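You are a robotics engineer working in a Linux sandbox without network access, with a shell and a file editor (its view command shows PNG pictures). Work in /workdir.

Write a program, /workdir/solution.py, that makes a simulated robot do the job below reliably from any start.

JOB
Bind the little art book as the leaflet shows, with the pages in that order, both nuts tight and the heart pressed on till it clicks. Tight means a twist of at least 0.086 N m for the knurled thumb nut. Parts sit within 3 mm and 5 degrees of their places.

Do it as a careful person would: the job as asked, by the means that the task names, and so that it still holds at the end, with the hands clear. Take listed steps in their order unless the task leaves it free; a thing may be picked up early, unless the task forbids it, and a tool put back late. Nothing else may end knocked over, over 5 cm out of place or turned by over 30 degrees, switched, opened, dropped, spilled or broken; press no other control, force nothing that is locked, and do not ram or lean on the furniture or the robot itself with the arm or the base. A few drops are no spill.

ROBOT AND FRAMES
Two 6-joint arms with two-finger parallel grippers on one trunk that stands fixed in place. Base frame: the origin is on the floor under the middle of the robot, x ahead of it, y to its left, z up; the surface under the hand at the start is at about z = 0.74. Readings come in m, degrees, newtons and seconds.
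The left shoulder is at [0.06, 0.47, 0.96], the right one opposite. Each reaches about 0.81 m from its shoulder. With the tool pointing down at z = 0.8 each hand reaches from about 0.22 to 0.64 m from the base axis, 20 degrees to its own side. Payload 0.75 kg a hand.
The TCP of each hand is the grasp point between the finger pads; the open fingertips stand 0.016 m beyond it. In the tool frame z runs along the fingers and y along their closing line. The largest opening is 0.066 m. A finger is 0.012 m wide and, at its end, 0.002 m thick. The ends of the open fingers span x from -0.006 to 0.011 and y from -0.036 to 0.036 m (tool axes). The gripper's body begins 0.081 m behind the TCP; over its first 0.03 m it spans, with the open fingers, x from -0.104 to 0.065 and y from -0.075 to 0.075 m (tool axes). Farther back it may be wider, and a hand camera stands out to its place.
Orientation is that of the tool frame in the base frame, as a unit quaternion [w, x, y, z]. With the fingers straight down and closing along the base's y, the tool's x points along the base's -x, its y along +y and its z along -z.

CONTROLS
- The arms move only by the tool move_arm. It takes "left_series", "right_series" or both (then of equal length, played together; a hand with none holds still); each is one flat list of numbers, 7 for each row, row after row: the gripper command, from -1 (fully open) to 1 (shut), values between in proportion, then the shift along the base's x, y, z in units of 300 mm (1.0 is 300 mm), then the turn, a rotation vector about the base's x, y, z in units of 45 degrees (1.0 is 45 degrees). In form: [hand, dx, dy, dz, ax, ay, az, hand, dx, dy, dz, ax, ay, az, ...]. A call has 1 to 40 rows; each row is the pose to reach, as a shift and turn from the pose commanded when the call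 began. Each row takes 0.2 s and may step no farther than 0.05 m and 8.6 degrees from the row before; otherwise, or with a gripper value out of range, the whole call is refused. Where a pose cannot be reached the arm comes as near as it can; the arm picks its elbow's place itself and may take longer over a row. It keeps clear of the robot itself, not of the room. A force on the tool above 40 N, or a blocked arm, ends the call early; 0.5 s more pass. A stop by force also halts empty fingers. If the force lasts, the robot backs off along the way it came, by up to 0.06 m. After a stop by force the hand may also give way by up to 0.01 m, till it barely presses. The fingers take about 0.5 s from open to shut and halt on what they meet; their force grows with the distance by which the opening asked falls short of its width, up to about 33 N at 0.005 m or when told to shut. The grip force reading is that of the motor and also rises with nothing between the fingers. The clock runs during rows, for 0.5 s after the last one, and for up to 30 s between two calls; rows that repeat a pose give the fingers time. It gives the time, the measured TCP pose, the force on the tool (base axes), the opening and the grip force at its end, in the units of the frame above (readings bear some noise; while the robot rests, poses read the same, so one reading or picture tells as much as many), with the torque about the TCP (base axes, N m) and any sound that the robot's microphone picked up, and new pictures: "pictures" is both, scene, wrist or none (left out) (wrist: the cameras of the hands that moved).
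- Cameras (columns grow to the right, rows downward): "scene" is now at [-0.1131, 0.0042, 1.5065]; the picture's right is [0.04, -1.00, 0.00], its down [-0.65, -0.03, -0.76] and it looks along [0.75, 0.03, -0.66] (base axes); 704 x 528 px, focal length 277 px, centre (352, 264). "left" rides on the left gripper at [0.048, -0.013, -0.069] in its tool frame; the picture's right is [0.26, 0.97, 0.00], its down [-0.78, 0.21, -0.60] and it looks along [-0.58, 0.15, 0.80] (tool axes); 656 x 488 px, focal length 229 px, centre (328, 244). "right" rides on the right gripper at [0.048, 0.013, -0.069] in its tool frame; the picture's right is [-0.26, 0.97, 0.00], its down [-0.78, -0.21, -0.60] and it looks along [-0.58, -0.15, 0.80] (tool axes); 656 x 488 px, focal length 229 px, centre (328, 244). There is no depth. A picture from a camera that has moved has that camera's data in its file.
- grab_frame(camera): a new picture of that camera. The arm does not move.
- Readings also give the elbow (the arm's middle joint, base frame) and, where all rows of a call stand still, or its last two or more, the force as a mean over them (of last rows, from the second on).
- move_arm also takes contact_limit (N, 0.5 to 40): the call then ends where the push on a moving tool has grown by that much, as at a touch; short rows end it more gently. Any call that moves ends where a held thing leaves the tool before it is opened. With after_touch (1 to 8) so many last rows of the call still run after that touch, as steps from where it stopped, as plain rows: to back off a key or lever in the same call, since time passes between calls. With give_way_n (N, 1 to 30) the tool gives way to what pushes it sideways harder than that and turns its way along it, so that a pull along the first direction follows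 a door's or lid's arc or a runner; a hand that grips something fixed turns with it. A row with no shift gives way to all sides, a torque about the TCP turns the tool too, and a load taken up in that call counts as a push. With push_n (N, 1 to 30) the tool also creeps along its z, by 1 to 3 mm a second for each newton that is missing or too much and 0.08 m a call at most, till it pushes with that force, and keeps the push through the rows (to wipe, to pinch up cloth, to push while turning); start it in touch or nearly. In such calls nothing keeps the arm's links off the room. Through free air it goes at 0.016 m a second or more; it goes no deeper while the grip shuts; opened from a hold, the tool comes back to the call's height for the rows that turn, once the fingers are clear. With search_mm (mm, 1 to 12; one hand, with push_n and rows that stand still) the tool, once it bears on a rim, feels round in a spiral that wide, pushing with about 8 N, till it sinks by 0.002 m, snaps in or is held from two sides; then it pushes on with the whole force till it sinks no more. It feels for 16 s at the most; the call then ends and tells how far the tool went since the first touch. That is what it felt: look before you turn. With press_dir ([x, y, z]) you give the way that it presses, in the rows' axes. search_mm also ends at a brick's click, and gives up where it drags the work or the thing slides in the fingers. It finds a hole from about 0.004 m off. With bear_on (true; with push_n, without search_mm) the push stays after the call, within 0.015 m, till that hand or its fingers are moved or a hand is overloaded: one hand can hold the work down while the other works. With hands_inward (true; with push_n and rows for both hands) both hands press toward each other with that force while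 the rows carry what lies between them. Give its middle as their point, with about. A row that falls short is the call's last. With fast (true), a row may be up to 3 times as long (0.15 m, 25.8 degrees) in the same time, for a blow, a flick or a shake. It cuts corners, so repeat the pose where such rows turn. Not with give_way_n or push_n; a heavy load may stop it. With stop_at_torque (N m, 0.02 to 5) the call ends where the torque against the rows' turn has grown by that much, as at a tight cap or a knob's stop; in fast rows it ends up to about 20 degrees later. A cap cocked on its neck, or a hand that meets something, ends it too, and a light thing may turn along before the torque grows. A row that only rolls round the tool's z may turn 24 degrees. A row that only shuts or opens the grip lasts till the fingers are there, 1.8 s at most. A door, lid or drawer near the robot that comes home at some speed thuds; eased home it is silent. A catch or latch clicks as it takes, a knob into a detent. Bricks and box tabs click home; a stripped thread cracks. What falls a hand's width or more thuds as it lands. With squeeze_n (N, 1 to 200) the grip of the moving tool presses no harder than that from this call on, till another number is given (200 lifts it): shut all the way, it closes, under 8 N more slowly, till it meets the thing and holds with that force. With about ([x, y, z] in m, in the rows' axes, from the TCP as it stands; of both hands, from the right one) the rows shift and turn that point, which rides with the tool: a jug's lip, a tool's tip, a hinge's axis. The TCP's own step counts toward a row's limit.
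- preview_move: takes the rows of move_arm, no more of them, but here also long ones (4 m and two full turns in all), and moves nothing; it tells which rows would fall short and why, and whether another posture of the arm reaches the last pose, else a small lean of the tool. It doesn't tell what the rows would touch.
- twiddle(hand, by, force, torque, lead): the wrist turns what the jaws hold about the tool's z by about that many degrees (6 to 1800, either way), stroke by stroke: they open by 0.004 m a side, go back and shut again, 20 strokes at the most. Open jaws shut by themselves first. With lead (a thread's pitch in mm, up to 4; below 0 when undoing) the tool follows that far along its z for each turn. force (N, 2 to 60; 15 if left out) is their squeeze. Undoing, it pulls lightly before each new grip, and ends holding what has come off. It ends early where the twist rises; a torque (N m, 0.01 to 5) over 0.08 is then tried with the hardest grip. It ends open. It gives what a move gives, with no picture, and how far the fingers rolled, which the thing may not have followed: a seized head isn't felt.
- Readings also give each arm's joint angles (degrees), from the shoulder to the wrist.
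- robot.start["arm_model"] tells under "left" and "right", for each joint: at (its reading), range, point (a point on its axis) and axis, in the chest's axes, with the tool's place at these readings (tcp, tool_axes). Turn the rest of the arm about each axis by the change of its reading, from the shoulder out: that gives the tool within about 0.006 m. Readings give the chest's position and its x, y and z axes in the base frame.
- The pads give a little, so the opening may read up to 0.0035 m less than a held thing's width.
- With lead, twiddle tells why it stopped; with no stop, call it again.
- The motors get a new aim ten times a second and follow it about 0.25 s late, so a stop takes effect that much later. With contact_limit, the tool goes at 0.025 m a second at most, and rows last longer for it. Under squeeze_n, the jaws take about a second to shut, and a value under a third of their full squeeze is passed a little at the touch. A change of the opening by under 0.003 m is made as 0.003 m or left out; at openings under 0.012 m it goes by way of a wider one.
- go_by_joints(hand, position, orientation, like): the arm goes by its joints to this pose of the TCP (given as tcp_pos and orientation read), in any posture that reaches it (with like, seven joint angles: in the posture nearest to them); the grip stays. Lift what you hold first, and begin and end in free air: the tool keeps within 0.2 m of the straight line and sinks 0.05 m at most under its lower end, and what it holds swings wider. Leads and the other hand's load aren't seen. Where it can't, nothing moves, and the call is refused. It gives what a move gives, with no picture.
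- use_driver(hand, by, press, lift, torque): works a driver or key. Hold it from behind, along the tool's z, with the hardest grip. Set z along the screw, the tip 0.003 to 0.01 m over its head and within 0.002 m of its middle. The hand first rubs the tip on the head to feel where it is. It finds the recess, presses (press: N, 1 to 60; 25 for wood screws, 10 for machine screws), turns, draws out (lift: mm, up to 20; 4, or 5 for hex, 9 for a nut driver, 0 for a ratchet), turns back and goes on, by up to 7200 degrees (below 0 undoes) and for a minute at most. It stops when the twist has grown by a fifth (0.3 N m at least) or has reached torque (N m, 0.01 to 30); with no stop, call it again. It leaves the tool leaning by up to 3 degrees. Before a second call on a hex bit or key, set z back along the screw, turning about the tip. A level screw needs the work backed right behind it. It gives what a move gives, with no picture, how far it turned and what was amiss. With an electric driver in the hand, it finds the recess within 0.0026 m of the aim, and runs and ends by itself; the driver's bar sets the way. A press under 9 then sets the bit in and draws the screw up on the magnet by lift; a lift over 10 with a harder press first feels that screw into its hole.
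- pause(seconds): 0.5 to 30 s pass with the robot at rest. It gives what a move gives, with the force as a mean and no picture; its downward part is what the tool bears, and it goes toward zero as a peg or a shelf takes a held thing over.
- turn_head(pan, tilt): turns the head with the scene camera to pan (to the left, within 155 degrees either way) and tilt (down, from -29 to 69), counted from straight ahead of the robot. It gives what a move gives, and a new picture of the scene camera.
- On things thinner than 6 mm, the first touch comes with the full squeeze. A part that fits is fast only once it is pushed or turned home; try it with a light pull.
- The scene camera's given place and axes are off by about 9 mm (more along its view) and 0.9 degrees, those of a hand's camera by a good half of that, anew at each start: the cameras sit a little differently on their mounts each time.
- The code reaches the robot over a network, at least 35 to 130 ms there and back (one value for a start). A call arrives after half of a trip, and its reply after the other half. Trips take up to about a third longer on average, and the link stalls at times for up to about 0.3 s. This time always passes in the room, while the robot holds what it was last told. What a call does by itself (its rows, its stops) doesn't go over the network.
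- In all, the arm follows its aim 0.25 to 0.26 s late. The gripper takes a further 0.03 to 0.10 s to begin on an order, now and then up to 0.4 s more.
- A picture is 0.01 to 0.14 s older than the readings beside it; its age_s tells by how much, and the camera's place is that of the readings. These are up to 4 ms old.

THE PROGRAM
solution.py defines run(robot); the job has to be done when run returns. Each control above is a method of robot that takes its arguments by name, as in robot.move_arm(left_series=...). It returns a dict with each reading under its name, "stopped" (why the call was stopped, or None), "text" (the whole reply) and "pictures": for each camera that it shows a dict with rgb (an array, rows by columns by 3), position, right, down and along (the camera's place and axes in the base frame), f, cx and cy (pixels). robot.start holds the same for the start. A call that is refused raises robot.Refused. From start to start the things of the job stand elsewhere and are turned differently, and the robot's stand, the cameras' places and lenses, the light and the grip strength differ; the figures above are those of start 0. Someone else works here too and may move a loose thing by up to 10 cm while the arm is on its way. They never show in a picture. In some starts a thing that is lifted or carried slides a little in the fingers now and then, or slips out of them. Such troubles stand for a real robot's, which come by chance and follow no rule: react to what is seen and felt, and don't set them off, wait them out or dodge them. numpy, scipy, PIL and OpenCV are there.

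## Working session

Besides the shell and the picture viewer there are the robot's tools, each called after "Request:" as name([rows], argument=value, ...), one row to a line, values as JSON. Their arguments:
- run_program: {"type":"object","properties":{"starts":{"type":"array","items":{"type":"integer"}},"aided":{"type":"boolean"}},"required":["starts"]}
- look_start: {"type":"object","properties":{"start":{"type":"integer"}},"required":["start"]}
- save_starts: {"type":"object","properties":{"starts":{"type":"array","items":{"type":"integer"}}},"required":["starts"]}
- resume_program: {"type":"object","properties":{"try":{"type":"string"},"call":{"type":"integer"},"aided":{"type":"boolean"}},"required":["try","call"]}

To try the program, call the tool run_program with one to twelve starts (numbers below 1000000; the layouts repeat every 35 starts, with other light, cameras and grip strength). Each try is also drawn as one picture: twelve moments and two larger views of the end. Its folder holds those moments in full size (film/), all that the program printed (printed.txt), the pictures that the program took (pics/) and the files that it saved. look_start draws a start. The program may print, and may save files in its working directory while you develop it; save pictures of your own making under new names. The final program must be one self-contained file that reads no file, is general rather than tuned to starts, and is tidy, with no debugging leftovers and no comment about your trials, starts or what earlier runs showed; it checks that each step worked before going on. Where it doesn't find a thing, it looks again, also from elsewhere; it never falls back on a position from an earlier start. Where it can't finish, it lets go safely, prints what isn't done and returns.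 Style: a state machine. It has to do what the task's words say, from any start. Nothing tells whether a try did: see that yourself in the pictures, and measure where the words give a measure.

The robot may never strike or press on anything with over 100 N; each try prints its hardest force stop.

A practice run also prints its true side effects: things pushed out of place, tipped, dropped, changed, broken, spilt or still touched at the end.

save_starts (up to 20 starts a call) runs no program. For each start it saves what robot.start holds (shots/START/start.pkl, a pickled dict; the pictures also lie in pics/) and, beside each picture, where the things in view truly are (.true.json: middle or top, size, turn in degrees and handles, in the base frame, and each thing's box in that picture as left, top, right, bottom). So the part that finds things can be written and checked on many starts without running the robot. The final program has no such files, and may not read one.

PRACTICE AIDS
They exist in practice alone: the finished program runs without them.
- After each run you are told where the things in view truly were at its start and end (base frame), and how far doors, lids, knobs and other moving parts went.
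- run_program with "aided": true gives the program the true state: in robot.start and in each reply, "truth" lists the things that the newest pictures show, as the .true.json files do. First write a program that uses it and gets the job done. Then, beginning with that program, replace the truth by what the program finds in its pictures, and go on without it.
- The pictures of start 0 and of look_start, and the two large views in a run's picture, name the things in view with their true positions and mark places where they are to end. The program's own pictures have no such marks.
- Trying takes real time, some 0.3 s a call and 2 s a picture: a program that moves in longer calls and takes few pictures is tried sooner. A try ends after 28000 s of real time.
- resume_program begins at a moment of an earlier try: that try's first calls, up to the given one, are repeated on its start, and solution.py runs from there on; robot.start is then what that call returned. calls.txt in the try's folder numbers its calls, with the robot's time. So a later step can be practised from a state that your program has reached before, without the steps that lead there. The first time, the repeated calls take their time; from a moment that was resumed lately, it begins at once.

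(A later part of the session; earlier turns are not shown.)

View /tmp/m.png

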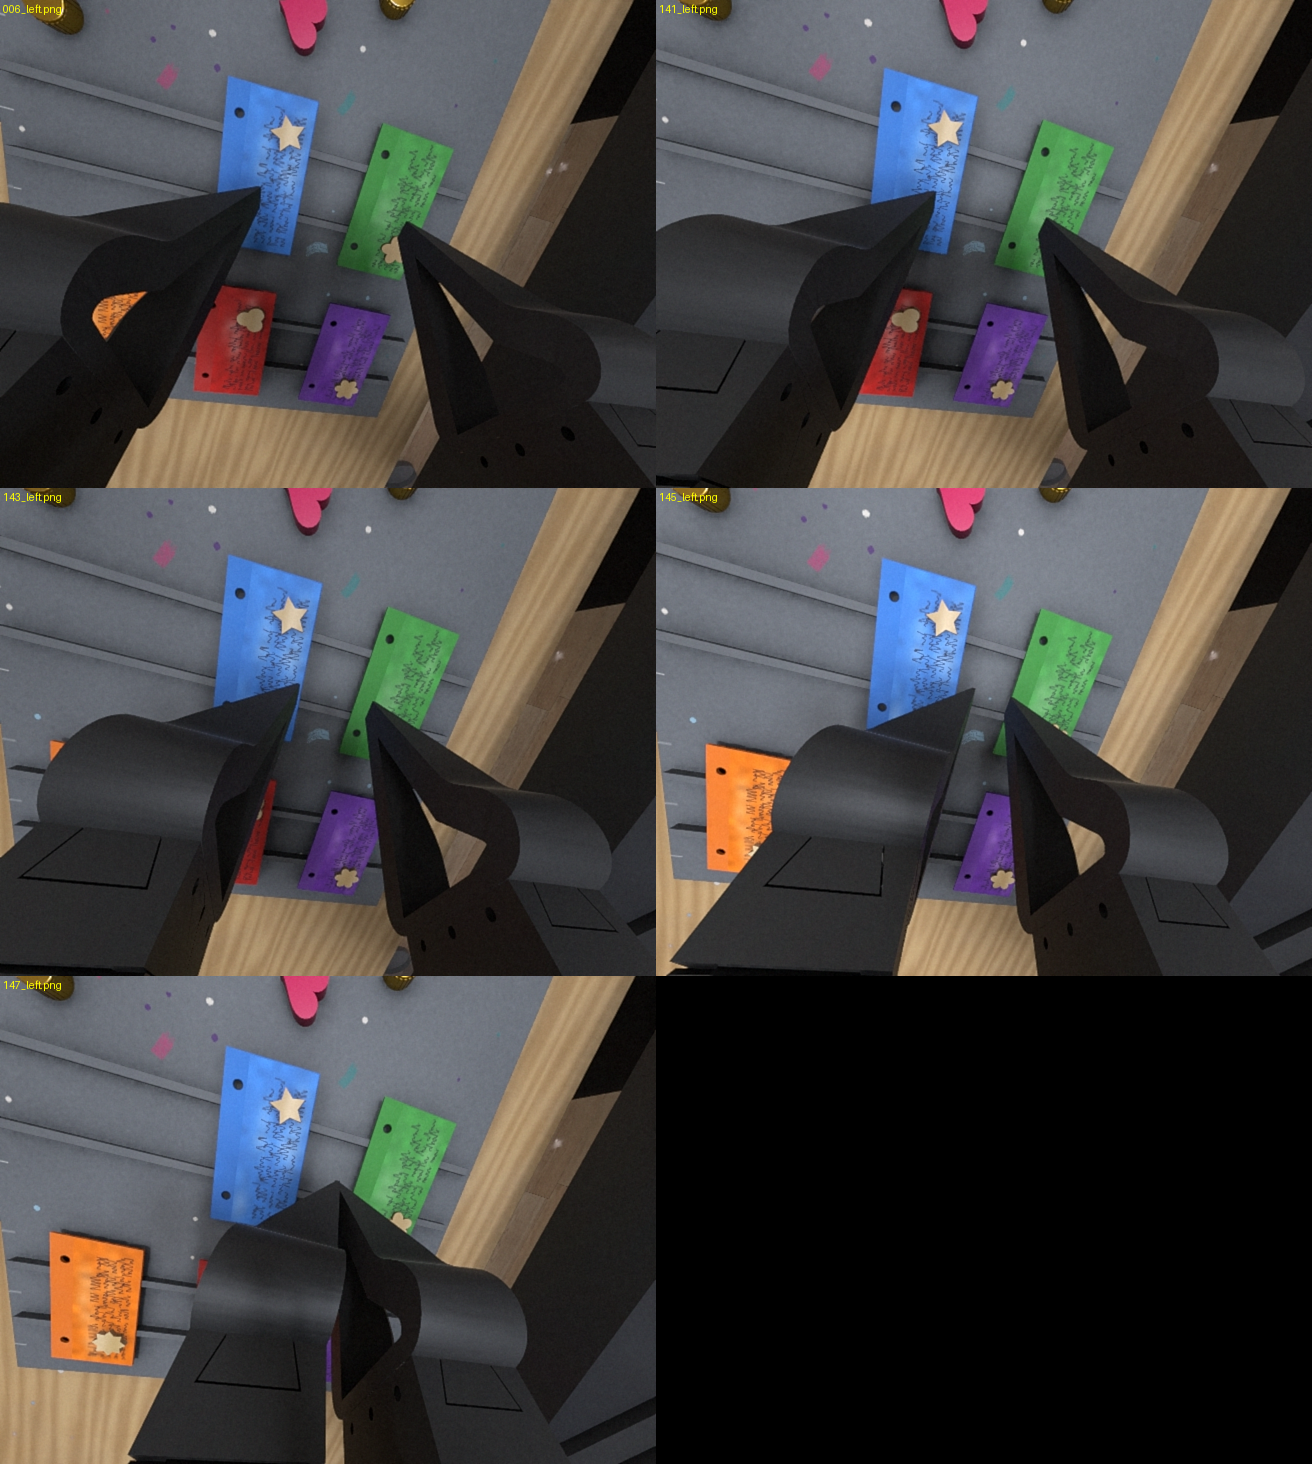

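```bash
cd /workdir; cat > dev/trk.py <<'EOF'
# camera tracking against the pages (analysis only)
import numpy as np, pickle, cv2, sys
from scipy.spatial.transform import Rotation as Rot
from scipy.optimize import least_squares
from scipy.ndimage import map_coordinates, gaussian_filter1d
def camR(p): 
    M=np.array([p['right'],p['down'],p['along']]).T; u,s,vt=np.linalg.svd(M); return u@vt
def proj(p,Rc,c,X):
    Y=(X-c)@Rc; return np.c_[Y[:,0]/Y[:,2]*p['f']+p['cx']-0.5,Y[:,1]/Y[:,2]*p['f']+p['cy']-0.5]
def box_sil(c,ctr,yaw,L=0.055,W=0.029,z0=0.753,z1=0.756,n=24):
    Rw=Rot.from_euler('z',yaw,degrees=True).as_matrix()
    P=[];T=[]
    cs=np.array([[-L,-W],[L,-W],[L,W],[-L,W]])
    for i in range(4):
        a=np.r_[cs[i],0]@Rw.T+np.r_[ctr[:2],0];b=np.r_[cs[(i+1)%4],0]@Rw.T+np.r_[ctr[:2],0]
        t=(b-a)/np.linalg.norm(b-a); o=np.array([t[1],-t[0],0])
        z=z0 if (c-a)@o>0 else z1
        m=n if i%2==0 else n//2
        for s in np.linspace(0.06,0.94,m): P.append(a+(b-a)*s+[0,0,z]); T.append(o)
    return np.array(P),np.array(T)
def track(p,Rc,c,pages,ranges=(14,6,3,2.5),dbg=None):
    im=p['rgb'].astype(np.float32); chroma=im.max(2)-im.min(2); V=im.max(2)
    for rg in ranges:
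        P=[];O=[]
        for ctr,yaw in pages:
            a,b=box_sil(c,ctr,yaw);P.append(a);O.append(b)
        idx=np.concatenate([[i]*len(a) for i,a in enumerate(P)])
        P=np.vstack(P);O=np.vstack(O)
        uv=proj(p,Rc,c,P); Tn=np.c_[-O[:,1],O[:,0],O[:,2]]
        t=proj(p,Rc,c,P+Tn*1e-3)-uv; t/=np.linalg.norm(t,axis=1)[:,None]
        n=np.c_[t[:,1],-t[:,0]]; n*=np.sign(((proj(p,Rc,c,P+O*1e-3)-uv)*n).sum(1))[:,None]
        s=np.arange(-rg-3,rg+3.01,0.25)
        prof=0;pv=0
        for k in (-2,-1,0,1,2):
            g=uv[:,None]+n[:,None]*s[None,:,None]+t[:,None]*k
            prof=prof+map_coordinates(chroma,[g[...,1],g[...,0]],order=1,mode='constant')/5
            pv=pv+map_coordinates(V,[g[...,1],g[...,0]],order=1,mode='constant')/5
        d=-gaussian_filter1d(prof,3,axis=1,order=1)*4
        d[:,:12]=0;d[:,-12:]=0
        j=d.argmax(1); r=np.arange(len(j)); j=np.clip(j,1,len(s)-2)
        off=s[j]+0.25*0.5*(d[r,j-1]-d[r,j+1])/(d[r,j-1]-2*d[r,j]+d[r,j+1]-1e-9)
        ok=(d[r,j]>8)&(pv[r,np.clip(j+12,0,len(s)-1)]>50)&(abs(off)<rg)
        q=uv+n*off[:,None]
        def f(x):
            return ((proj(p,Rot.from_rotvec(x[:3]).as_matrix()@Rc,c+x[3:]*0.1,P[ok])-q[ok])*n[ok]).sum(1)
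        sol=least_squares(f,np.zeros(6),loss='soft_l1',f_scale=max(0.2,rg/15))
        Rc=Rot.from_rotvec(sol.x[:3]).as_matrix()@Rc;c=c+sol.x[3:]*0.1
    if dbg:
        v=cv2.resize(p['rgb'],None,fx=2,fy=2)
        for a in q[ok]: cv2.circle(v,tuple(int(x) for x in a*2+0.5),1,(255,255,0),-1)
        cv2.imwrite(dbg,v[...,::-1])
    return Rc,c,np.median(abs(sol.fun)),ok.sum(),(P[ok],q[ok],n[ok],idx[ok])
if __name__=='__main__':
    log=pickle.load(open(sys.argv[1]+'/log.pkl','rb'))
    pages=[([0.404,0.288],-86.6),([0.304,0.286],-90.6),([0.3,0.431],-90.6),([0.4,0.433],-86.6)]
    dR=np.eye(3);dc=np.zeros(3);out=[]
    for i,l in enumerate(log[:-5]):
        p=l['pic'];R0=camR(p);c0=np.array(p['position'])
        Rc,c,e,n,_=track(p,dR@R0,c0+dc,pages,(25,14,8,6,3,2.5) if i==0 else (8,4,2.5,2.5),dbg='/tmp/m.png' if i==0 else None)
        dR=Rc@R0.T;dc=c-c0
        tcp=np.array(l['read']['left_tcp_pos']); tt=c+dR@(tcp-c0)
        print('%-14s'%l['tag'],'read',np.round((tcp-[0.36,0.3,0.84])*1000,1),'err',np.round((tt-tcp)*1000,2),np.round(Rot.from_matrix(dR).as_rotvec(degrees=True),2),'%.2f'%e,n,l['read']['left_joint angles'],l['read']['left_force'])
EOF
python3 dev/trk.py runs/005_start1
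```

```text
0              read [-2.4  0.3 -2.1] err [ 4.9  -1.45  8.8 ] [-0.39  0.74  2.19] 0.17 178 [18.7, 10.0, 0.0, 127.0, 30.2, 40.6, 86.1] [-2.3, 0.8, 0.3]
0 1            read [-2.7  0.7 -3.1] err [ 5.01 -1.47  8.78] [-0.41  0.73  2.15] 0.24 196 [18.5, 10.2, 0.0, 127.0, 30.3, 40.8, 85.8] [-1.4, 0.0, 2.2]
0 1            read [-2.5  1.2 -3.5] err [ 5.08 -1.67  8.72] [-0.38  0.73  2.16] 0.27 198 [18.5, 10.3, 0.0, 127.0, 30.4, 40.8, 85.7] [-1.7, 0.2, 0.5]
0 1            read [-2.3  0.9 -3.4] err [ 5.06 -1.49  8.69] [-0.39  0.75  2.16] 0.25 196 [18.5, 10.4, 0.0, 126.8, 30.4, 41.0, 85.7] [-2.5, 0.3, 0.1]
0 1            read [-1.2  0.7 -3.2] err [ 4.89 -1.59  8.96] [-0.37  0.73  2.14] 0.27 200 [18.4, 10.5, 0.0, 126.6, 30.3, 41.1, 85.7] [-3.0, 0.5, 0.2]
0 2            read [ 1.1  1.3 -4. ] err [ 5.12 -1.41  8.61] [-0.42  0.71  2.15] 0.23 192 [18.2, 10.9, 0.0, 126.2, 30.3, 41.1, 85.7] [-3.3, 0.6, 0.1]
0 4            read [ 4.3  1.2 -4.2] err [ 5.12 -1.25  8.78] [-0.39  0.7   2.16] 0.21 199 [18.0, 11.4, 0.0, 125.5, 30.2, 41.4, 85.7] [-2.6, 0.6, 0.0]
0 -1           read [ 4.5  1.2 -4.2] err [ 5.14 -1.28  8.83] [-0.38  0.71  2.15] 0.23 202 [18.0, 11.4, 0.0, 125.5, 30.2, 41.4, 85.7] [-1.0, 1.2, 0.9]
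0 -1           read [ 4.6  1.2 -4.2] err [ 5.12 -1.31  8.86] [-0.38  0.7   2.14] 0.26 204 [18.0, 11.4, 0.0, 125.4, 30.2, 41.4, 85.7] [-1.0, 0.1, 0.4]
0 -1           read [ 4.7  1.2 -4.2] err [ 5.11 -1.13  8.88] [-0.41  0.7   2.16] 0.18 190 [18.0, 11.4, 0.0, 125.4, 30.2, 41.4, 85.7] [0.0, -0.8, 0.3]
0 -1           read [ 4.9  1.5 -4.4] err [ 4.77 -1.48  8.73] [-0.41  0.69  2.17] 0.23 197 [18.0, 11.4, 0.0, 125.5, 30.2, 41.3, 85.7] [2.3, 0.4, 0.9]
0 -2           read [ 4.   2.1 -5. ] err [ 5.19 -1.42  8.5 ] [-0.4   0.69  2.17] 0.21 191 [18.0, 11.4, 0.0, 125.7, 30.2, 41.2, 85.7] [2.7, -0.3, -0.3]
0 -4           read [-0.2  3.1 -7.2] err [ 5.08 -1.58  8.69] [-0.39  0.74  2.13] 0.24 191 [18.0, 11.2, 0.0, 126.5, 30.4, 40.9, 85.7] [2.5, -0.2, -1.2]
1 1            read [-0.6  3.1 -6.9] err [ 5.1  -1.7   8.64] [-0.38  0.72  2.14] 0.25 198 [18.0, 11.1, 0.0, 126.6, 30.4, 40.9, 85.6] [2.9, -1.3, -2.2]
1 1            read [-1.5  3.6 -6.5] err [ 5.14 -1.87  8.69] [-0.38  0.68  2.14] 0.26 202 [18.0, 11.0, 0.0, 126.7, 30.4, 40.9, 85.4] [3.1, -1.1, -1.0]
1 1            read [-1.6  3.5 -6.5] err [ 5.21 -1.79  8.66] [-0.39  0.69  2.14] 0.27 198 [18.0, 11.0, 0.0, 126.8, 30.4, 40.9, 85.2] [3.1, -1.4, -1.6]
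1 1            read [-2.1  3.5 -6.9] err [ 4.94 -1.45  8.67] [-0.41  0.68  2.15] 0.18 173 [18.0, 11.0, 0.0, 126.9, 30.5, 40.9, 85.1] [2.6, -1.6, -0.3]
1 2            read [-1.6  5.9 -6.7] err [ 5.21 -1.57  8.68] [-0.39  0.7   2.15] 0.24 191 [17.6, 10.9, 0.0, 127.0, 30.5, 40.9, 84.8] [3.2, -2.1, -1.6]
1 4            read [-1.3 10.3 -7.3] err [ 4.99 -1.51  8.89] [-0.38  0.64  2.14] 0.23 197 [16.8, 10.8, 0.0, 127.2, 30.5, 41.0, 83.9] [2.5, -1.1, -2.0]
1 -1           read [-1.4 10.3 -7.2] err [ 4.99 -1.62  8.87] [-0.36  0.64  2.15] 0.25 201 [16.8, 10.8, 0.0, 127.3, 30.5, 41.0, 83.9] [2.0, -0.7, -1.2]
1 -1           read [-1.5 10.3 -7.2] err [ 5.03 -1.49  8.91] [-0.39  0.66  2.16] 0.23 191 [16.8, 10.8, 0.0, 127.3, 30.5, 41.0, 83.9] [2.6, -1.5, -1.2]
1 -1           read [-1.5 10.3 -7.2] err [ 4.96 -1.48  8.95] [-0.39  0.66  2.16] 0.23 187 [16.8, 10.8, 0.0, 127.3, 30.5, 41.0, 83.9] [2.4, -0.1, -1.7]
1 -1           read [-1.9  9.7 -7.1] err [ 5.11 -1.45  8.76] [-0.39  0.67  2.14] 0.20 181 [16.9, 10.8, 0.0, 127.3, 30.5, 41.0, 84.0] [1.8, -0.8, -1.1]
1 -2           read [-3.4  6.9 -7.2] err [ 4.95 -1.68  8.97] [-0.36  0.66  2.13] 0.23 194 [17.5, 10.8, 0.0, 127.3, 30.5, 40.9, 84.5] [1.0, 1.1, -2.1]
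1 -4           read [-4.9  3.3 -7. ] err [ 5.02 -1.76  8.65] [-0.38  0.64  2.15] 0.25 198 [18.2, 10.8, 0.0, 127.3, 30.5, 40.8, 85.2] [-0.5, 0.8, -1.1]
2 1            read [-4.7  3.3 -6.9] err [ 5.13 -1.63  8.68] [-0.4   0.7   2.15] 0.21 181 [18.2, 10.7, 0.0, 127.3, 30.5, 40.8, 85.3] [-0.8, 1.2, -1.2]
2 1            read [-5.2  3.4 -6.8] err [ 5.09 -1.51  8.59] [-0.37  0.72  2.14] 0.23 193 [18.2, 10.7, 0.0, 127.2, 30.4, 41.0, 85.5] [-1.2, 0.6, -2.5]
2 1            read [-5.2  3.5 -6.3] err [ 5.14 -1.46  8.71] [-0.4   0.69  2.12] 0.22 185 [18.2, 10.6, 0.0, 127.2, 30.3, 41.1, 85.7] [1.0, 0.2, -2.8]
2 1            read [-5.7  3.6 -6.1] err [ 5.1  -1.67  8.74] [-0.39  0.65  2.14] 0.25 191 [18.2, 10.6, 0.0, 127.2, 30.2, 41.3, 85.7] [0.4, 0.3, -2.6]
2 2            read [-5.8  3.6 -3.7] err [ 5.23 -1.83  8.66] [-0.34  0.66  2.14] 0.28 206 [18.2, 10.2, 0.0, 127.2, 29.9, 41.6, 86.0] [-1.0, 0.5, -2.7]
2 4            read [-6.2  3.9 -0.1] err [ 5.04 -1.59  8.97] [-0.39  0.7   2.12] 0.23 189 [18.2, 9.7, 0.0, 126.9, 29.4, 42.5, 86.6] [-0.1, 0.1, -2.1]
2 -1           read [-6.   3.8  0.1] err [ 5.   -1.64  8.97] [-0.39  0.69  2.11] 0.24 189 [18.2, 9.7, 0.0, 126.9, 29.4, 42.5, 86.6] [0.0, 0.4, -1.8]
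2 -1           read [-5.3  3.7  0.2] err [ 4.93 -1.8   8.6 ] [-0.37  0.68  2.1 ] 0.25 201 [18.2, 9.7, 0.0, 126.9, 29.4, 42.3, 86.6] [-1.0, 0.6, -1.3]
2 -1           read [-4.6  3.5  0.3] err [ 4.96 -1.73  8.9 ] [-0.38  0.69  2.12] 0.25 204 [18.2, 9.6, 0.0, 126.9, 29.5, 42.2, 86.6] [0.3, 1.0, -0.9]
2 -1           read [-3.9  3.   0.6] err [ 4.94 -1.4   8.64] [-0.39  0.74  2.14] 0.22 190 [18.2, 9.6, 0.0, 126.8, 29.6, 42.0, 86.6] [0.7, 0.0, -0.2]
2 -2           read [-2.5  2.8  0.8] err [ 5.1  -1.48  8.73] [-0.37  0.74  2.13] 0.23 195 [18.2, 9.6, 0.0, 126.8, 29.8, 41.6, 86.4] [0.1, -0.2, -0.4]
2 -4           read [-0.9  2.2 -1.3] err [ 5.09 -1.64  8.75] [-0.38  0.73  2.15] 0.20 193 [18.2, 10.0, 0.0, 126.8, 30.3, 41.0, 85.8] [-0.7, 0.4, 1.4]
(20, 0, 0)     read [14.2  1.2 -4.1] err [ 4.91 -1.64  8.64] [-0.37  0.68  2.14] 0.30 226 [17.5, 12.7, 0.0, 123.4, 29.7, 42.3, 85.7] [-2.4, 0.6, 0.3]
(-20, 0, 0)    read [ 0.8  3.4 -7. ] err [ 5.23 -1.51  8.87] [-0.39  0.7   2.14] 0.23 194 [17.9, 11.3, 0.0, 126.4, 30.3, 40.9, 85.6] [3.6, -1.0, -1.0]
(-20, 0, 0)    read [-19.1   3.   -6.9] err [ 4.82 -1.55  8.95] [-0.39  0.56  2.15] 0.22 185 [19.2, 8.7, 0.0, 130.5, 31.3, 39.2, 85.5] [3.6, -1.1, -0.8]
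(20, 0, 0)     read [-5.5  0.3 -4.5] err [ 5.01 -1.49  8.74] [-0.4   0.75  2.16] 0.23 183 [18.7, 10.2, 0.0, 127.5, 30.7, 40.5, 85.4] [-3.3, -0.4, 0.1]
(0, 20, 0)     read [-0.4 20.7 -5.7] err [ 4.99 -1.78  8.76] [-0.33  0.59  2.16] 0.19 201 [14.9, 10.2, 0.0, 127.8, 30.6, 41.5, 82.2] [3.6, -0.2, -0.9]
(0, -20, 0)    read [-5.6  4.3 -5. ] err [ 4.9  -1.61  8.72] [-0.39  0.71  2.12] 0.21 190 [18.0, 10.2, 0.0, 127.6, 30.6, 41.0, 85.0] [-1.9, -0.1, -1.0]
(0, -20, 0)    read [ -5.7 -15.7  -4.5] err [ 5.02 -1.26  8.86] [-0.39  0.82  2.14] 0.20 175 [21.5, 11.0, 0.0, 126.2, 30.5, 40.1, 88.4] [-3.4, 1.7, 0.0]
(0, 20, 0)     read [-1.2 -0.7 -5.7] err [ 5.24 -1.66  8.78] [-0.37  0.67  2.16] 0.25 196 [18.7, 11.0, 0.0, 126.6, 30.5, 40.5, 86.0] [2.7, -1.9, -0.9]
(0, 0, 20)     read [-7.6  0.9  9.4] err [ 5.31 -1.85  8.57] [-0.42  0.68  2.1 ] 0.21 203 [18.7, 8.2, 0.0, 126.6, 28.6, 43.9, 88.1] [-1.3, -0.6, -2.1]
(0, 0, -20)    read [-1.2  0.  -0.5] err [ 5.07 -1.36  8.75] [-0.41  0.77  2.13] 0.20 190 [18.6, 9.9, 0.0, 126.8, 30.3, 40.8, 85.7] [0.8, -0.3, 2.7]
(0, 0, -20)    read [ -0.4  -0.3 -20.2] err [ 5.03 -1.1   8.88] [-0.35  0.71  2.19] 0.23 186 [18.6, 13.1, 0.0, 127.5, 32.8, 37.5, 82.6] [1.5, -0.1, 1.0]
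(0, 0, 20)     read [ -7.    1.7 -10.8] err [ 5.12 -1.52  8.53] [-0.38  0.67  2.17] 0.22 182 [18.6, 11.3, 0.0, 127.5, 30.7, 40.5, 85.1] [-0.3, 0.3, -2.6]
r(0, 0, 1)     read [ -7.1   1.6 -10.3] err [ 5.05 -1.37  8.78] [-0.38  0.71  2.14] 0.23 180 [18.6, 11.2, 0.0, 127.4, 30.7, 40.6, 85.9] [0.8, 0.2, -2.4]
r(0, 0, 1)     read [-3.7  1.1 -7.6] err [ 5.27 -1.54  8.56] [-0.38  0.71  2.13] 0.21 181 [18.6, 10.8, 0.0, 127.4, 30.9, 39.9, 86.5] [2.2, -0.4, -1.9]
r(0, 0, 1)     read [-3.7  1.5 -7.5] err [ 5.21 -1.51  8.74] [-0.32  0.69  2.1 ] 0.25 195 [18.6, 10.7, 0.0, 127.4, 30.7, 39.9, 88.0] [1.4, -0.1, -2.6]
r(0, 0, 3)     read [-0.8  2.3 -6.3] err [ 5.25 -1.13  8.6 ] [-0.35  0.67  2.1 ] 0.25 195 [18.7, 10.1, 0.0, 128.1, 30.7, 38.1, 90.9] [3.3, -0.5, -1.3]
r(0, 0, -1)    read [-2.5  2.  -6.3] err [ 5.23 -1.15  8.71] [-0.34  0.7   2.12] 0.24 189 [18.7, 10.1, 0.0, 128.1, 30.9, 38.6, 90.4] [1.1, -0.4, -1.8]
r(0, 0, -1)    read [-3.1  1.9 -6.3] err [ 5.4  -1.31  8.82] [-0.37  0.66  2.1 ] 0.21 187 [18.7, 10.1, 0.0, 128.1, 30.9, 38.8, 89.6] [-0.1, 0.0, -0.9]
r(0, 0, -1)    read [-5.1  2.1 -6.2] err [ 5.18 -1.3   8.76] [-0.4   0.65  2.16] 0.19 178 [18.7, 10.1, 0.0, 128.1, 30.6, 39.4, 88.7] [-1.6, 0.2, -0.6]
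r(0, 0, -3)    read [-5.4  1.2 -3.4] err [ 5.1  -1.65  8.87] [-0.37  0.73  2.15] 0.24 203 [18.4, 10.1, 0.0, 127.4, 30.7, 41.0, 85.8] [-3.3, 0.0, -0.2]
r(3, 0, 0)     read [-4.1  4.  -4.1] err [ 4.6  -1.94  8.59] [-0.46  0.71  2.13] 0.21 186 [19.8, 10.1, 0.0, 126.5, 25.5, 41.0, 90.9] [-3.2, 1.0, 0.6]
r(-3, 0, 0)    read [-0.2 -0.5 -0.4] err [ 5.02 -1.11  8.74] [-0.42  0.7   2.13] 0.14 178 [18.6, 10.1, 0.0, 126.5, 30.3, 41.0, 85.6] [0.2, -0.5, 1.6]
r(0, 3, 0)     read [-5.6  1.  -3.6] err [ 5.3  -1.82  8.6 ] [-0.34  0.66  2.08] 0.23 192 [18.0, 11.3, 0.0, 125.6, 30.2, 44.1, 86.3] [-2.7, 0.6, 1.0]
r(0, -3, 0)    read [-0.3  2.7 -5.9] err [ 5.06 -1.6   8.71] [-0.35  0.68  2.12] 0.29 201 [18.0, 11.2, 0.0, 126.3, 30.2, 41.3, 86.3] [2.3, -0.4, -1.6]
pause          read [-0.8  2.7 -6. ] err [ 5.21 -1.28  8.73] [-0.39  0.71  2.13] 0.25 189 [18.1, 11.2, 0.0, 126.4, 30.2, 41.2, 86.3] [2.7, -1.1, -0.4]
```

View /tmp/m.png

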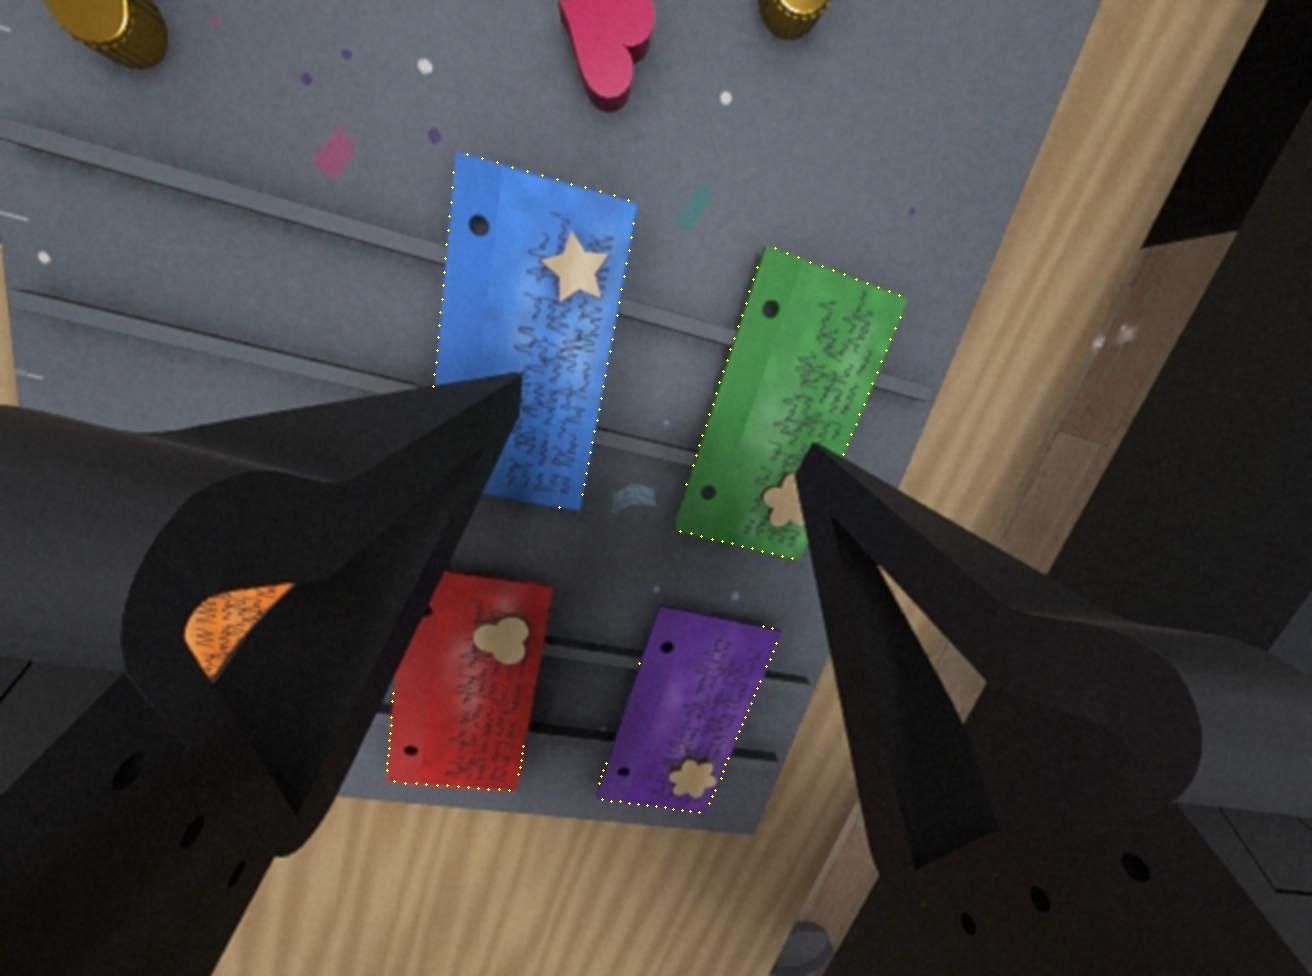

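```bash
cd /workdir; cat > dev/kin.py <<'EOF'
import numpy as np
from scipy.spatial.transform import Rotation as Rot
def rx(a): c,s=np.cos(a),np.sin(a); return np.array([[1,0,0],[0,c,-s],[0,s,c]])
def ry(a): c,s=np.cos(a),np.sin(a); return np.array([[c,0,s],[0,1,0],[-s,0,c]])
def rz(a): c,s=np.cos(a),np.sin(a); return np.array([[c,-s,0],[s,c,0],[0,0,1]])
L1=np.hypot(0.3,0.06);A1=np.arctan2(0.06,0.3);L2=0.3;L3=0.1998
def fk(h,q):
    "q: 6 joint angles, rad, as read"
    s=1 if h=='left' else -1
    R=rz(-s*q[0]); p=np.array([0.06,0.47*s,0.96])
    R=R@ry(q[1]); p=p+R@[0.06,0,0.3]
    R=R@ry(q[2]); p=p+R@[0,0,L2]
    R=R@rz(-s*q[3])@ry(q[4]); p=p+R@[0,0,L3]
    return p,R@rz(-s*q[5])
def ik(h,p,R):
    s=1 if h=='left' else -1
    w=p-R[:,2]*L3-np.array([0.06,0.47*s,0.96])
    q0=-s*np.arctan2(w[1],w[0]); r=np.hypot(w[0],w[1]); d=np.hypot(r,w[2])
    c=(d*d-L1*L1-L2*L2)/(2*L1*L2); e=np.arccos(np.clip(c,-1,1))
    q1=np.arctan2(r,w[2])-np.arctan2(L2*np.sin(e),L1+L2*np.cos(e))-A1; q2=e+A1
    M=(rz(-s*q0)@ry(q1+q2)).T@R
    q4=np.arccos(np.clip(M[2,2],-1,1)); q3=-s*np.arctan2(M[1,2],M[0,2]); q5=-s*np.arctan2(M[2,1],-M[2,0])
    return np.array([q0,q1,q2,q3,q4,q5])
def q2R(q): return Rot.from_quat([q[1],q[2],q[3],q[0]]).as_matrix()
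if __name__=='__main__':
    import pickle
    np.set_printoptions(suppress=True,linewidth=200)
    for l in pickle.load(open('runs/004_start1/log.pkl','rb')):
        h=l['cam']
        if h=='scene': continue
        r=l['read']; q=np.delete(r[h+'_joint angles'],2)
        p=np.array(r[h+'_tcp_pos']);R=q2R(r[h+'_orientation'])
        pp,RR=fk(h,np.radians(q))
        print(h,np.round((pp-p)*1000,1),np.round(Rot.from_matrix(RR@R.T).as_rotvec(degrees=True),2),np.round(np.degrees(ik(h,p,R))-q,2))
    log=pickle.load(open('runs/005_start1/log.pkl','rb'))
    r=log[0]['read'];h='left';pc=np.array(r[h+'_tcp_pos']);Rc=q2R(r[h+'_orientation']);qp=None
    for l in log:
        t=l['tag']
        if t[0]=='(' : pc=pc+np.array(eval(t))/1000
        elif t[0]=='r': Rc=Rot.from_rotvec(eval(t[1:]),degrees=True).as_matrix()@Rc
        elif ' ' in t: a,b=map(int,t.split()); pc=pc.copy(); pc[a]+=b/1000
        r=l['read'];p=np.array(r[h+'_tcp_pos']);R=q2R(r[h+'_orientation'])
        q=np.degrees(ik(h,p,R));qc=np.degrees(ik(h,pc,Rc))
        if qp is None: qp=q;qcp=qc
        print('%-14s'%t,'dcmd',np.round(qc-qcp,2),'dq',np.round(q-qp,2),'e',np.round(qc-q,2)); qp=q;qcp=qc
EOF
python3 dev/kin.py
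```

```text
left [ 0.4 -0.2  0. ] [-0.04  0.01  0.01] [ 0.02 -0.11  0.22 -0.04 -0.09  0.02]
left [ 0.1 -0.  -0.6] [ 0.15  0.07 -0.12] [-0.   -0.14  0.16  0.02 -0.16  0.12]
left [ 0.2 -0.2  0.1] [0.   0.04 0.01] [-0.   -0.04  0.09 -0.02 -0.09 -0.  ]
left [-0.1  0.5 -0.5] [ 0.09  0.12 -0.1 ] [ 0.04 -0.11  0.05  0.04 -0.1   0.11]
left [-0.2 -0.1 -0.6] [ 0.04  0.08 -0.09] [-0.01 -0.1   0.05 -0.04 -0.03  0.1 ]
left [ 0.5  0.2 -0.5] [ 0.15  0.06 -0.06] [ 0.05 -0.15  0.17  0.05 -0.17  0.07]
left [-0.1 -0.2  0. ] [-0.05  0.21 -0.12] [ 0.05 -0.14  0.09 -0.12 -0.14  0.2 ]
right [ 0.4  0.6 -0.3] [-0.01 -0.07  0.09] [-0.03 -0.14  0.2   0.05 -0.02  0.04]
right [ 0.3  0.  -0.3] [-0.05 -0.01 -0.11] [ 0.01 -0.09  0.09  0.06 -0.02 -0.15]
right [ 0.1  0.4 -0.4] [0.09 0.1  0.06] [ 0.   -0.13  0.09 -0.09 -0.03  0.1 ]
0              dcmd [0. 0. 0. 0. 0. 0.] dq [0. 0. 0. 0. 0. 0.] e [0. 0. 0. 0. 0. 0.]
0 1            dcmd [-0.06  0.13 -0.21 -0.05  0.08  0.  ] dq [-0.08  0.17  0.02  0.09  0.02 -0.18] e [ 0.03 -0.04 -0.23 -0.13  0.06  0.18]
0 1            dcmd [-0.06  0.13 -0.21 -0.05  0.08  0.  ] dq [-0.1   0.06  0.03  0.07 -0.05 -0.1 ] e [ 0.07  0.04 -0.46 -0.25  0.19  0.28]
0 1            dcmd [-0.06  0.13 -0.21 -0.05  0.08  0.  ] dq [ 0.01  0.1  -0.18 -0.07  0.23  0.11] e [ 0.01  0.07 -0.49 -0.23  0.05  0.18]
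0 1            dcmd [-0.06  0.13 -0.21 -0.05  0.08  0.01] dq [-0.12  0.13 -0.21  0.19  0.12 -0.23] e [ 0.07  0.08 -0.49 -0.46  0.02  0.41]
0 2            dcmd [-0.11  0.27 -0.42 -0.09  0.17  0.01] dq [-0.2   0.42 -0.46 -0.16  0.15  0.12] e [ 0.15 -0.08 -0.44 -0.4   0.04  0.3 ]
0 4            dcmd [-0.22  0.54 -0.84 -0.18  0.34  0.03] dq [-0.16  0.46 -0.67 -0.13  0.23  0.01] e [ 0.09 -0.   -0.61 -0.45  0.14  0.31]
0 -1           dcmd [ 0.05 -0.13  0.21  0.05 -0.08 -0.01] dq [-0.01  0.03 -0.04 -0.01  0.02  0.  ] e [ 0.16 -0.16 -0.36 -0.39  0.04  0.31]
0 -1           dcmd [ 0.06 -0.13  0.21  0.05 -0.08 -0.01] dq [-0.01  0.01 -0.02 -0.    0.01  0.  ] e [ 0.22 -0.31 -0.13 -0.34 -0.05  0.3 ]
0 -1           dcmd [ 0.06 -0.13  0.21  0.05 -0.08 -0.01] dq [ 0.    0.02 -0.04 -0.03  0.03 -0.05] e [ 0.27 -0.47  0.11 -0.27 -0.16  0.34]
0 -1           dcmd [ 0.06 -0.13  0.21  0.05 -0.08 -0.01] dq [-0.04 -0.04  0.12  0.09 -0.23 -0.07] e [ 0.37 -0.56  0.21 -0.31 -0.02  0.41]
0 -2           dcmd [ 0.11 -0.27  0.42  0.09 -0.17 -0.01] dq [ 0.01  0.01  0.09 -0.2   0.05  0.15] e [ 0.47 -0.84  0.53 -0.02 -0.24  0.25]
0 -4           dcmd [ 0.23 -0.54  0.83  0.18 -0.33 -0.02] dq [ 0.08 -0.19  0.89  0.25 -0.47  0.09] e [ 0.62 -1.19  0.47 -0.09 -0.1   0.14]
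1 1            dcmd [-0.17 -0.05  0.07  0.01  0.04 -0.17] dq [ 0.02 -0.09  0.05 -0.02  0.05 -0.11] e [ 0.43 -1.15  0.49 -0.06 -0.11  0.08]
1 1            dcmd [-0.17 -0.04  0.07  0.01  0.04 -0.17] dq [-0.07 -0.22  0.26  0.14 -0.06 -0.36] e [ 0.33 -0.97  0.29 -0.2  -0.02  0.27]
1 1            dcmd [-0.17 -0.04  0.07  0.01  0.04 -0.17] dq [ 0.02  0.   -0.01 -0.01  0.02 -0.14] e [ 0.14 -1.02  0.37 -0.19 -0.    0.23]
1 1            dcmd [-0.17 -0.04  0.07  0.    0.04 -0.17] dq [ 0.05  0.04  0.02 -0.1   0.03 -0.04] e [-0.09 -1.11  0.41 -0.09  0.01  0.1 ]
1 2            dcmd [-0.35 -0.09  0.13  0.01  0.08 -0.35] dq [-0.41 -0.16  0.19  0.02 -0.08 -0.27] e [-0.03 -1.04  0.36 -0.09  0.16  0.02]
1 4            dcmd [-0.7  -0.17  0.26  0.01  0.16 -0.69] dq [-0.84 -0.01  0.21  0.16  0.2  -0.97] e [ 0.11 -1.2   0.41 -0.25  0.13  0.29]
1 -1           dcmd [ 0.18  0.04 -0.06 -0.   -0.04  0.17] dq [ 0.01 -0.03  0.02 -0.01  0.01  0.01] e [ 0.28 -1.13  0.33 -0.24  0.08  0.45]
1 -1           dcmd [ 0.17  0.04 -0.06 -0.   -0.04  0.17] dq [ 0.01 -0.01  0.02  0.   -0.01 -0.  ] e [ 0.45 -1.07  0.24 -0.25  0.04  0.63]
1 -1           dcmd [ 0.17  0.04 -0.07 -0.   -0.04  0.17] dq [0. 0. 0. 0. 0. 0.] e [ 0.63 -1.03  0.18 -0.25  0.    0.8 ]
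1 -1           dcmd [ 0.17  0.04 -0.07 -0.   -0.04  0.17] dq [ 0.13 -0.04  0.04  0.01 -0.04  0.11] e [ 0.67 -0.94  0.07 -0.26  0.    0.86]
1 -2           dcmd [ 0.35  0.09 -0.13 -0.01 -0.08  0.35] dq [ 0.53  0.01  0.01  0.05 -0.03  0.4 ] e [ 0.49 -0.87 -0.08 -0.32 -0.05  0.82]
1 -4           dcmd [ 0.69  0.18 -0.27 -0.02 -0.15  0.7 ] dq [ 0.74 -0.04 -0.02 -0.11 -0.13  0.81] e [ 0.45 -0.65 -0.33 -0.24 -0.07  0.7 ]
2 1            dcmd [ 0.   -0.15 -0.05 -0.11  0.17  0.15] dq [-0.    0.   -0.04 -0.04  0.01  0.12] e [ 0.45 -0.81 -0.34 -0.31  0.08  0.73]
2 1            dcmd [ 0.   -0.15 -0.05 -0.11  0.17  0.15] dq [-0.02 -0.01 -0.01 -0.03  0.18  0.04] e [ 0.47 -0.95 -0.38 -0.39  0.07  0.85]
2 1            dcmd [ 0.   -0.15 -0.05 -0.11  0.17  0.15] dq [-0.02 -0.08 -0.01 -0.06  0.09  0.06] e [ 0.49 -1.02 -0.41 -0.45  0.15  0.94]
2 1            dcmd [ 0.   -0.15 -0.05 -0.11  0.17  0.15] dq [-0.02 -0.03 -0.01 -0.04  0.2   0.05] e [ 0.51 -1.14 -0.45 -0.52  0.13  1.03]
2 2            dcmd [ 0.   -0.3  -0.1  -0.22  0.34  0.3 ] dq [ 0.01 -0.38 -0.08 -0.26  0.4   0.36] e [ 0.5  -1.06 -0.46 -0.47  0.07  0.97]
2 4            dcmd [ 0.   -0.59 -0.2  -0.43  0.69  0.58] dq [ 0.03 -0.54 -0.22 -0.67  0.8   0.81] e [ 0.47 -1.11 -0.44 -0.24 -0.04  0.74]
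2 -1           dcmd [ 0.    0.15  0.05  0.11 -0.17 -0.14] dq [-0.02 -0.04  0.02  0.12 -0.06 -0.12] e [ 0.5  -0.92 -0.41 -0.25 -0.16  0.71]
2 -1           dcmd [ 0.    0.15  0.05  0.11 -0.17 -0.14] dq [ 0.04  0.04 -0.12 -0.15 -0.03  0.16] e [ 0.46 -0.82 -0.24  0.01 -0.3   0.41]
2 -1           dcmd [ 0.    0.15  0.05  0.11 -0.17 -0.15] dq [-0.   -0.03  0.03  0.14 -0.24 -0.15] e [ 0.46 -0.65 -0.22 -0.02 -0.24  0.42]
2 -1           dcmd [ 0.    0.15  0.05  0.11 -0.17 -0.15] dq [ 0.05 -0.05  0.02  0.13 -0.25  0.08] e [ 0.41 -0.44 -0.19 -0.04 -0.16  0.19]
2 -2           dcmd [ 0.    0.3   0.1   0.22 -0.34 -0.3 ] dq [-0.07  0.02 -0.04  0.26 -0.27 -0.31] e [ 0.48 -0.16 -0.06 -0.08 -0.23  0.21]
2 -4           dcmd [ 0.    0.6   0.19  0.45 -0.69 -0.6 ] dq [ 0.05  0.37  0.04  0.4  -0.76 -0.46] e [ 0.43  0.07  0.09 -0.02 -0.16  0.07]
(20, 0, 0)     dcmd [-1.1   2.69 -4.21 -0.9   1.7   0.15] dq [-0.76  2.73 -3.5  -0.51  1.45 -0.23] e [ 0.09  0.02 -0.61 -0.41  0.1   0.44]
(-20, 0, 0)    dcmd [ 1.1  -2.69  4.21  0.9  -1.7  -0.15] dq [ 0.43 -1.42  3.01  0.66 -1.48 -0.03] e [ 0.76 -1.25  0.58 -0.17 -0.13  0.32]
(-20, 0, 0)    dcmd [ 1.24 -2.69  4.08  0.91 -1.62  0.01] dq [ 1.23 -2.62  4.05  0.95 -1.62 -0.2 ] e [ 0.76 -1.31  0.61 -0.22 -0.13  0.54]
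(20, 0, 0)     dcmd [-1.24  2.69 -4.08 -0.91  1.62 -0.01] dq [-0.42  1.52 -2.98 -0.68  1.34  0.1 ] e [-0.06 -0.14 -0.48 -0.45  0.16  0.43]
(0, 20, 0)     dcmd [-3.51 -0.83  1.27  0.03  0.81 -3.47] dq [-3.84  0.01  0.33 -0.06  0.95 -3.27] e [ 0.28 -0.98  0.45 -0.35  0.02  0.23]
(0, -20, 0)    dcmd [ 3.51  0.83 -1.27 -0.03 -0.81  3.47] dq [ 3.15 -0.01 -0.21 -0.07 -0.59  2.72] e [ 0.64 -0.14 -0.61 -0.32 -0.21  0.97]
(0, -20, 0)    dcmd [ 3.37  0.98 -1.53 -0.21 -0.69  3.5 ] dq [ 3.51  0.74 -1.32 -0.24 -0.95  3.7 ] e [ 0.5   0.1  -0.81 -0.3   0.06  0.78]
(0, 20, 0)     dcmd [-3.37 -0.98  1.53  0.21  0.69 -3.5 ] dq [-2.83  0.    0.36  0.22  0.55 -2.8 ] e [-0.04 -0.89  0.36 -0.31  0.19  0.08]
(0, 0, 20)     dcmd [ 0.   -2.93 -1.04 -2.11  3.47  2.86] dq [ 0.05 -2.76 -0.03 -1.94  3.33  2.24] e [-0.08 -1.06 -0.65 -0.47  0.33  0.7 ]
(0, 0, -20)    dcmd [ 0.    2.93  1.04  2.11 -3.47 -2.86] dq [-0.14  1.68  0.29  1.76 -3.13 -2.52] e [ 0.06  0.19  0.09 -0.13 -0.    0.35]
(0, 0, -20)    dcmd [ 0.    3.15  0.77  2.52 -3.35 -3.25] dq [ 0.01  3.19  0.61  2.45 -3.27 -2.98] e [ 0.05  0.16  0.25 -0.05 -0.08  0.09]
(0, 0, 20)     dcmd [ 0.   -3.15 -0.77 -2.52  3.35  3.25] dq [-0.04 -1.76 -0.04 -2.06  3.    2.42] e [ 0.09 -1.24 -0.48 -0.52  0.26  0.91]
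r(0, 0, 1)     dcmd [ 0.07 -0.16  0.25  0.1  -0.44  0.9 ] dq [ 0.02 -0.07 -0.03 -0.07  0.11  0.85] e [ 0.14 -1.33 -0.2  -0.35 -0.29  0.96]
r(0, 0, 1)     dcmd [ 0.07 -0.16  0.25  0.09 -0.44  0.91] dq [ 0.05 -0.43 -0.09 -0.06 -0.58  0.91] e [ 0.16 -1.06  0.14 -0.2  -0.16  0.97]
r(0, 0, 1)     dcmd [ 0.08 -0.16  0.25  0.08 -0.44  0.92] dq [-0.06 -0.07  0.09  0.05 -0.07  1.28] e [ 0.3  -1.15  0.3  -0.17 -0.53  0.6 ]
r(0, 0, 3)     dcmd [ 0.25 -0.47  0.72  0.19 -1.33  2.83] dq [ 0.1  -0.68  0.7   0.16 -1.88  2.85] e [ 0.45 -0.95  0.32 -0.14  0.01  0.58]
r(0, 0, -1)    dcmd [-0.09  0.16 -0.24 -0.05  0.45 -0.95] dq [-0.02  0.02 -0.    0.12  0.51 -0.68] e [ 0.38 -0.81  0.08 -0.31 -0.05  0.3 ]
r(0, 0, -1)    dcmd [-0.08  0.16 -0.24 -0.06  0.44 -0.94] dq [ 0.03 -0.02  0.02 -0.02  0.11 -0.68] e [ 0.27 -0.64 -0.18 -0.36  0.29  0.04]
r(0, 0, -1)    dcmd [-0.08  0.16 -0.24 -0.07  0.44 -0.93] dq [ 0.02  0.02 -0.12 -0.38  0.75 -0.77] e [ 0.16 -0.5  -0.31 -0.05 -0.02 -0.13]
r(0, 0, -3)    dcmd [-0.22  0.48 -0.74 -0.27  1.33 -2.73] dq [-0.25  0.01 -0.66  0.12  1.59 -2.99] e [ 0.2  -0.03 -0.38 -0.44 -0.29  0.14]
r(3, 0, 0)     dcmd [ 1.69 -0.03 -0.88 -5.04  0.2   5.71] dq [ 1.27 -0.04 -0.73 -5.11 -0.12  5.11] e [ 0.62 -0.03 -0.53 -0.37  0.04  0.75]
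r(-3, 0, 0)    dcmd [-1.69  0.03  0.88  5.04 -0.2  -5.71] dq [-1.14  0.03 -0.11  4.7   0.12 -5.17] e [ 0.06 -0.03  0.46 -0.02 -0.29  0.2 ]
r(0, 3, 0)     dcmd [-0.55  1.37 -2.04 -0.65  3.58  1.22] dq [-0.68  1.28 -0.93  0.06  3.19  0.35] e [ 0.19  0.06 -0.65 -0.74  0.1   1.07]
r(0, -3, 0)    dcmd [ 0.55 -1.37  2.04  0.65 -3.58 -1.22] dq [ 0.1  -0.21  0.74 -0.04 -2.93  0.09] e [ 0.64 -1.09  0.64 -0.05 -0.55 -0.24]
pause          dcmd [0. 0. 0. 0. 0. 0.] dq [ 0.03 -0.05  0.11  0.04 -0.06 -0.02] e [ 0.61 -1.04  0.54 -0.09 -0.49 -0.23]
g-0.5          dcmd [0. 0. 0. 0. 0. 0.] dq [ 0.13 -0.05 -0.04 -0.18 -0.04  0.19] e [ 0.48 -0.99  0.58  0.09 -0.45 -0.42]
g0             dcmd [0. 0. 0. 0. 0. 0.] dq [ 0.02 -0.06  0.2  -0.02 -0.35 -0.21] e [ 0.46 -0.93  0.38  0.11 -0.1  -0.2 ]
g0.5           dcmd [0. 0. 0. 0. 0. 0.] dq [-0.03  0.07 -0.05  0.49  0.22 -0.62] e [ 0.49 -1.    0.42 -0.38 -0.32  0.42]
g1             dcmd [0. 0. 0. 0. 0. 0.] dq [ 0.01 -0.01  0.02  0.   -0.01 -0.  ] e [ 0.49 -0.99  0.4  -0.39 -0.31  0.42]
g-1            dcmd [0. 0. 0. 0. 0. 0.] dq [ 0.01 -0.03  0.02 -0.01  0.01  0.01] e [ 0.48 -0.96  0.38 -0.38 -0.32  0.4 ]
```

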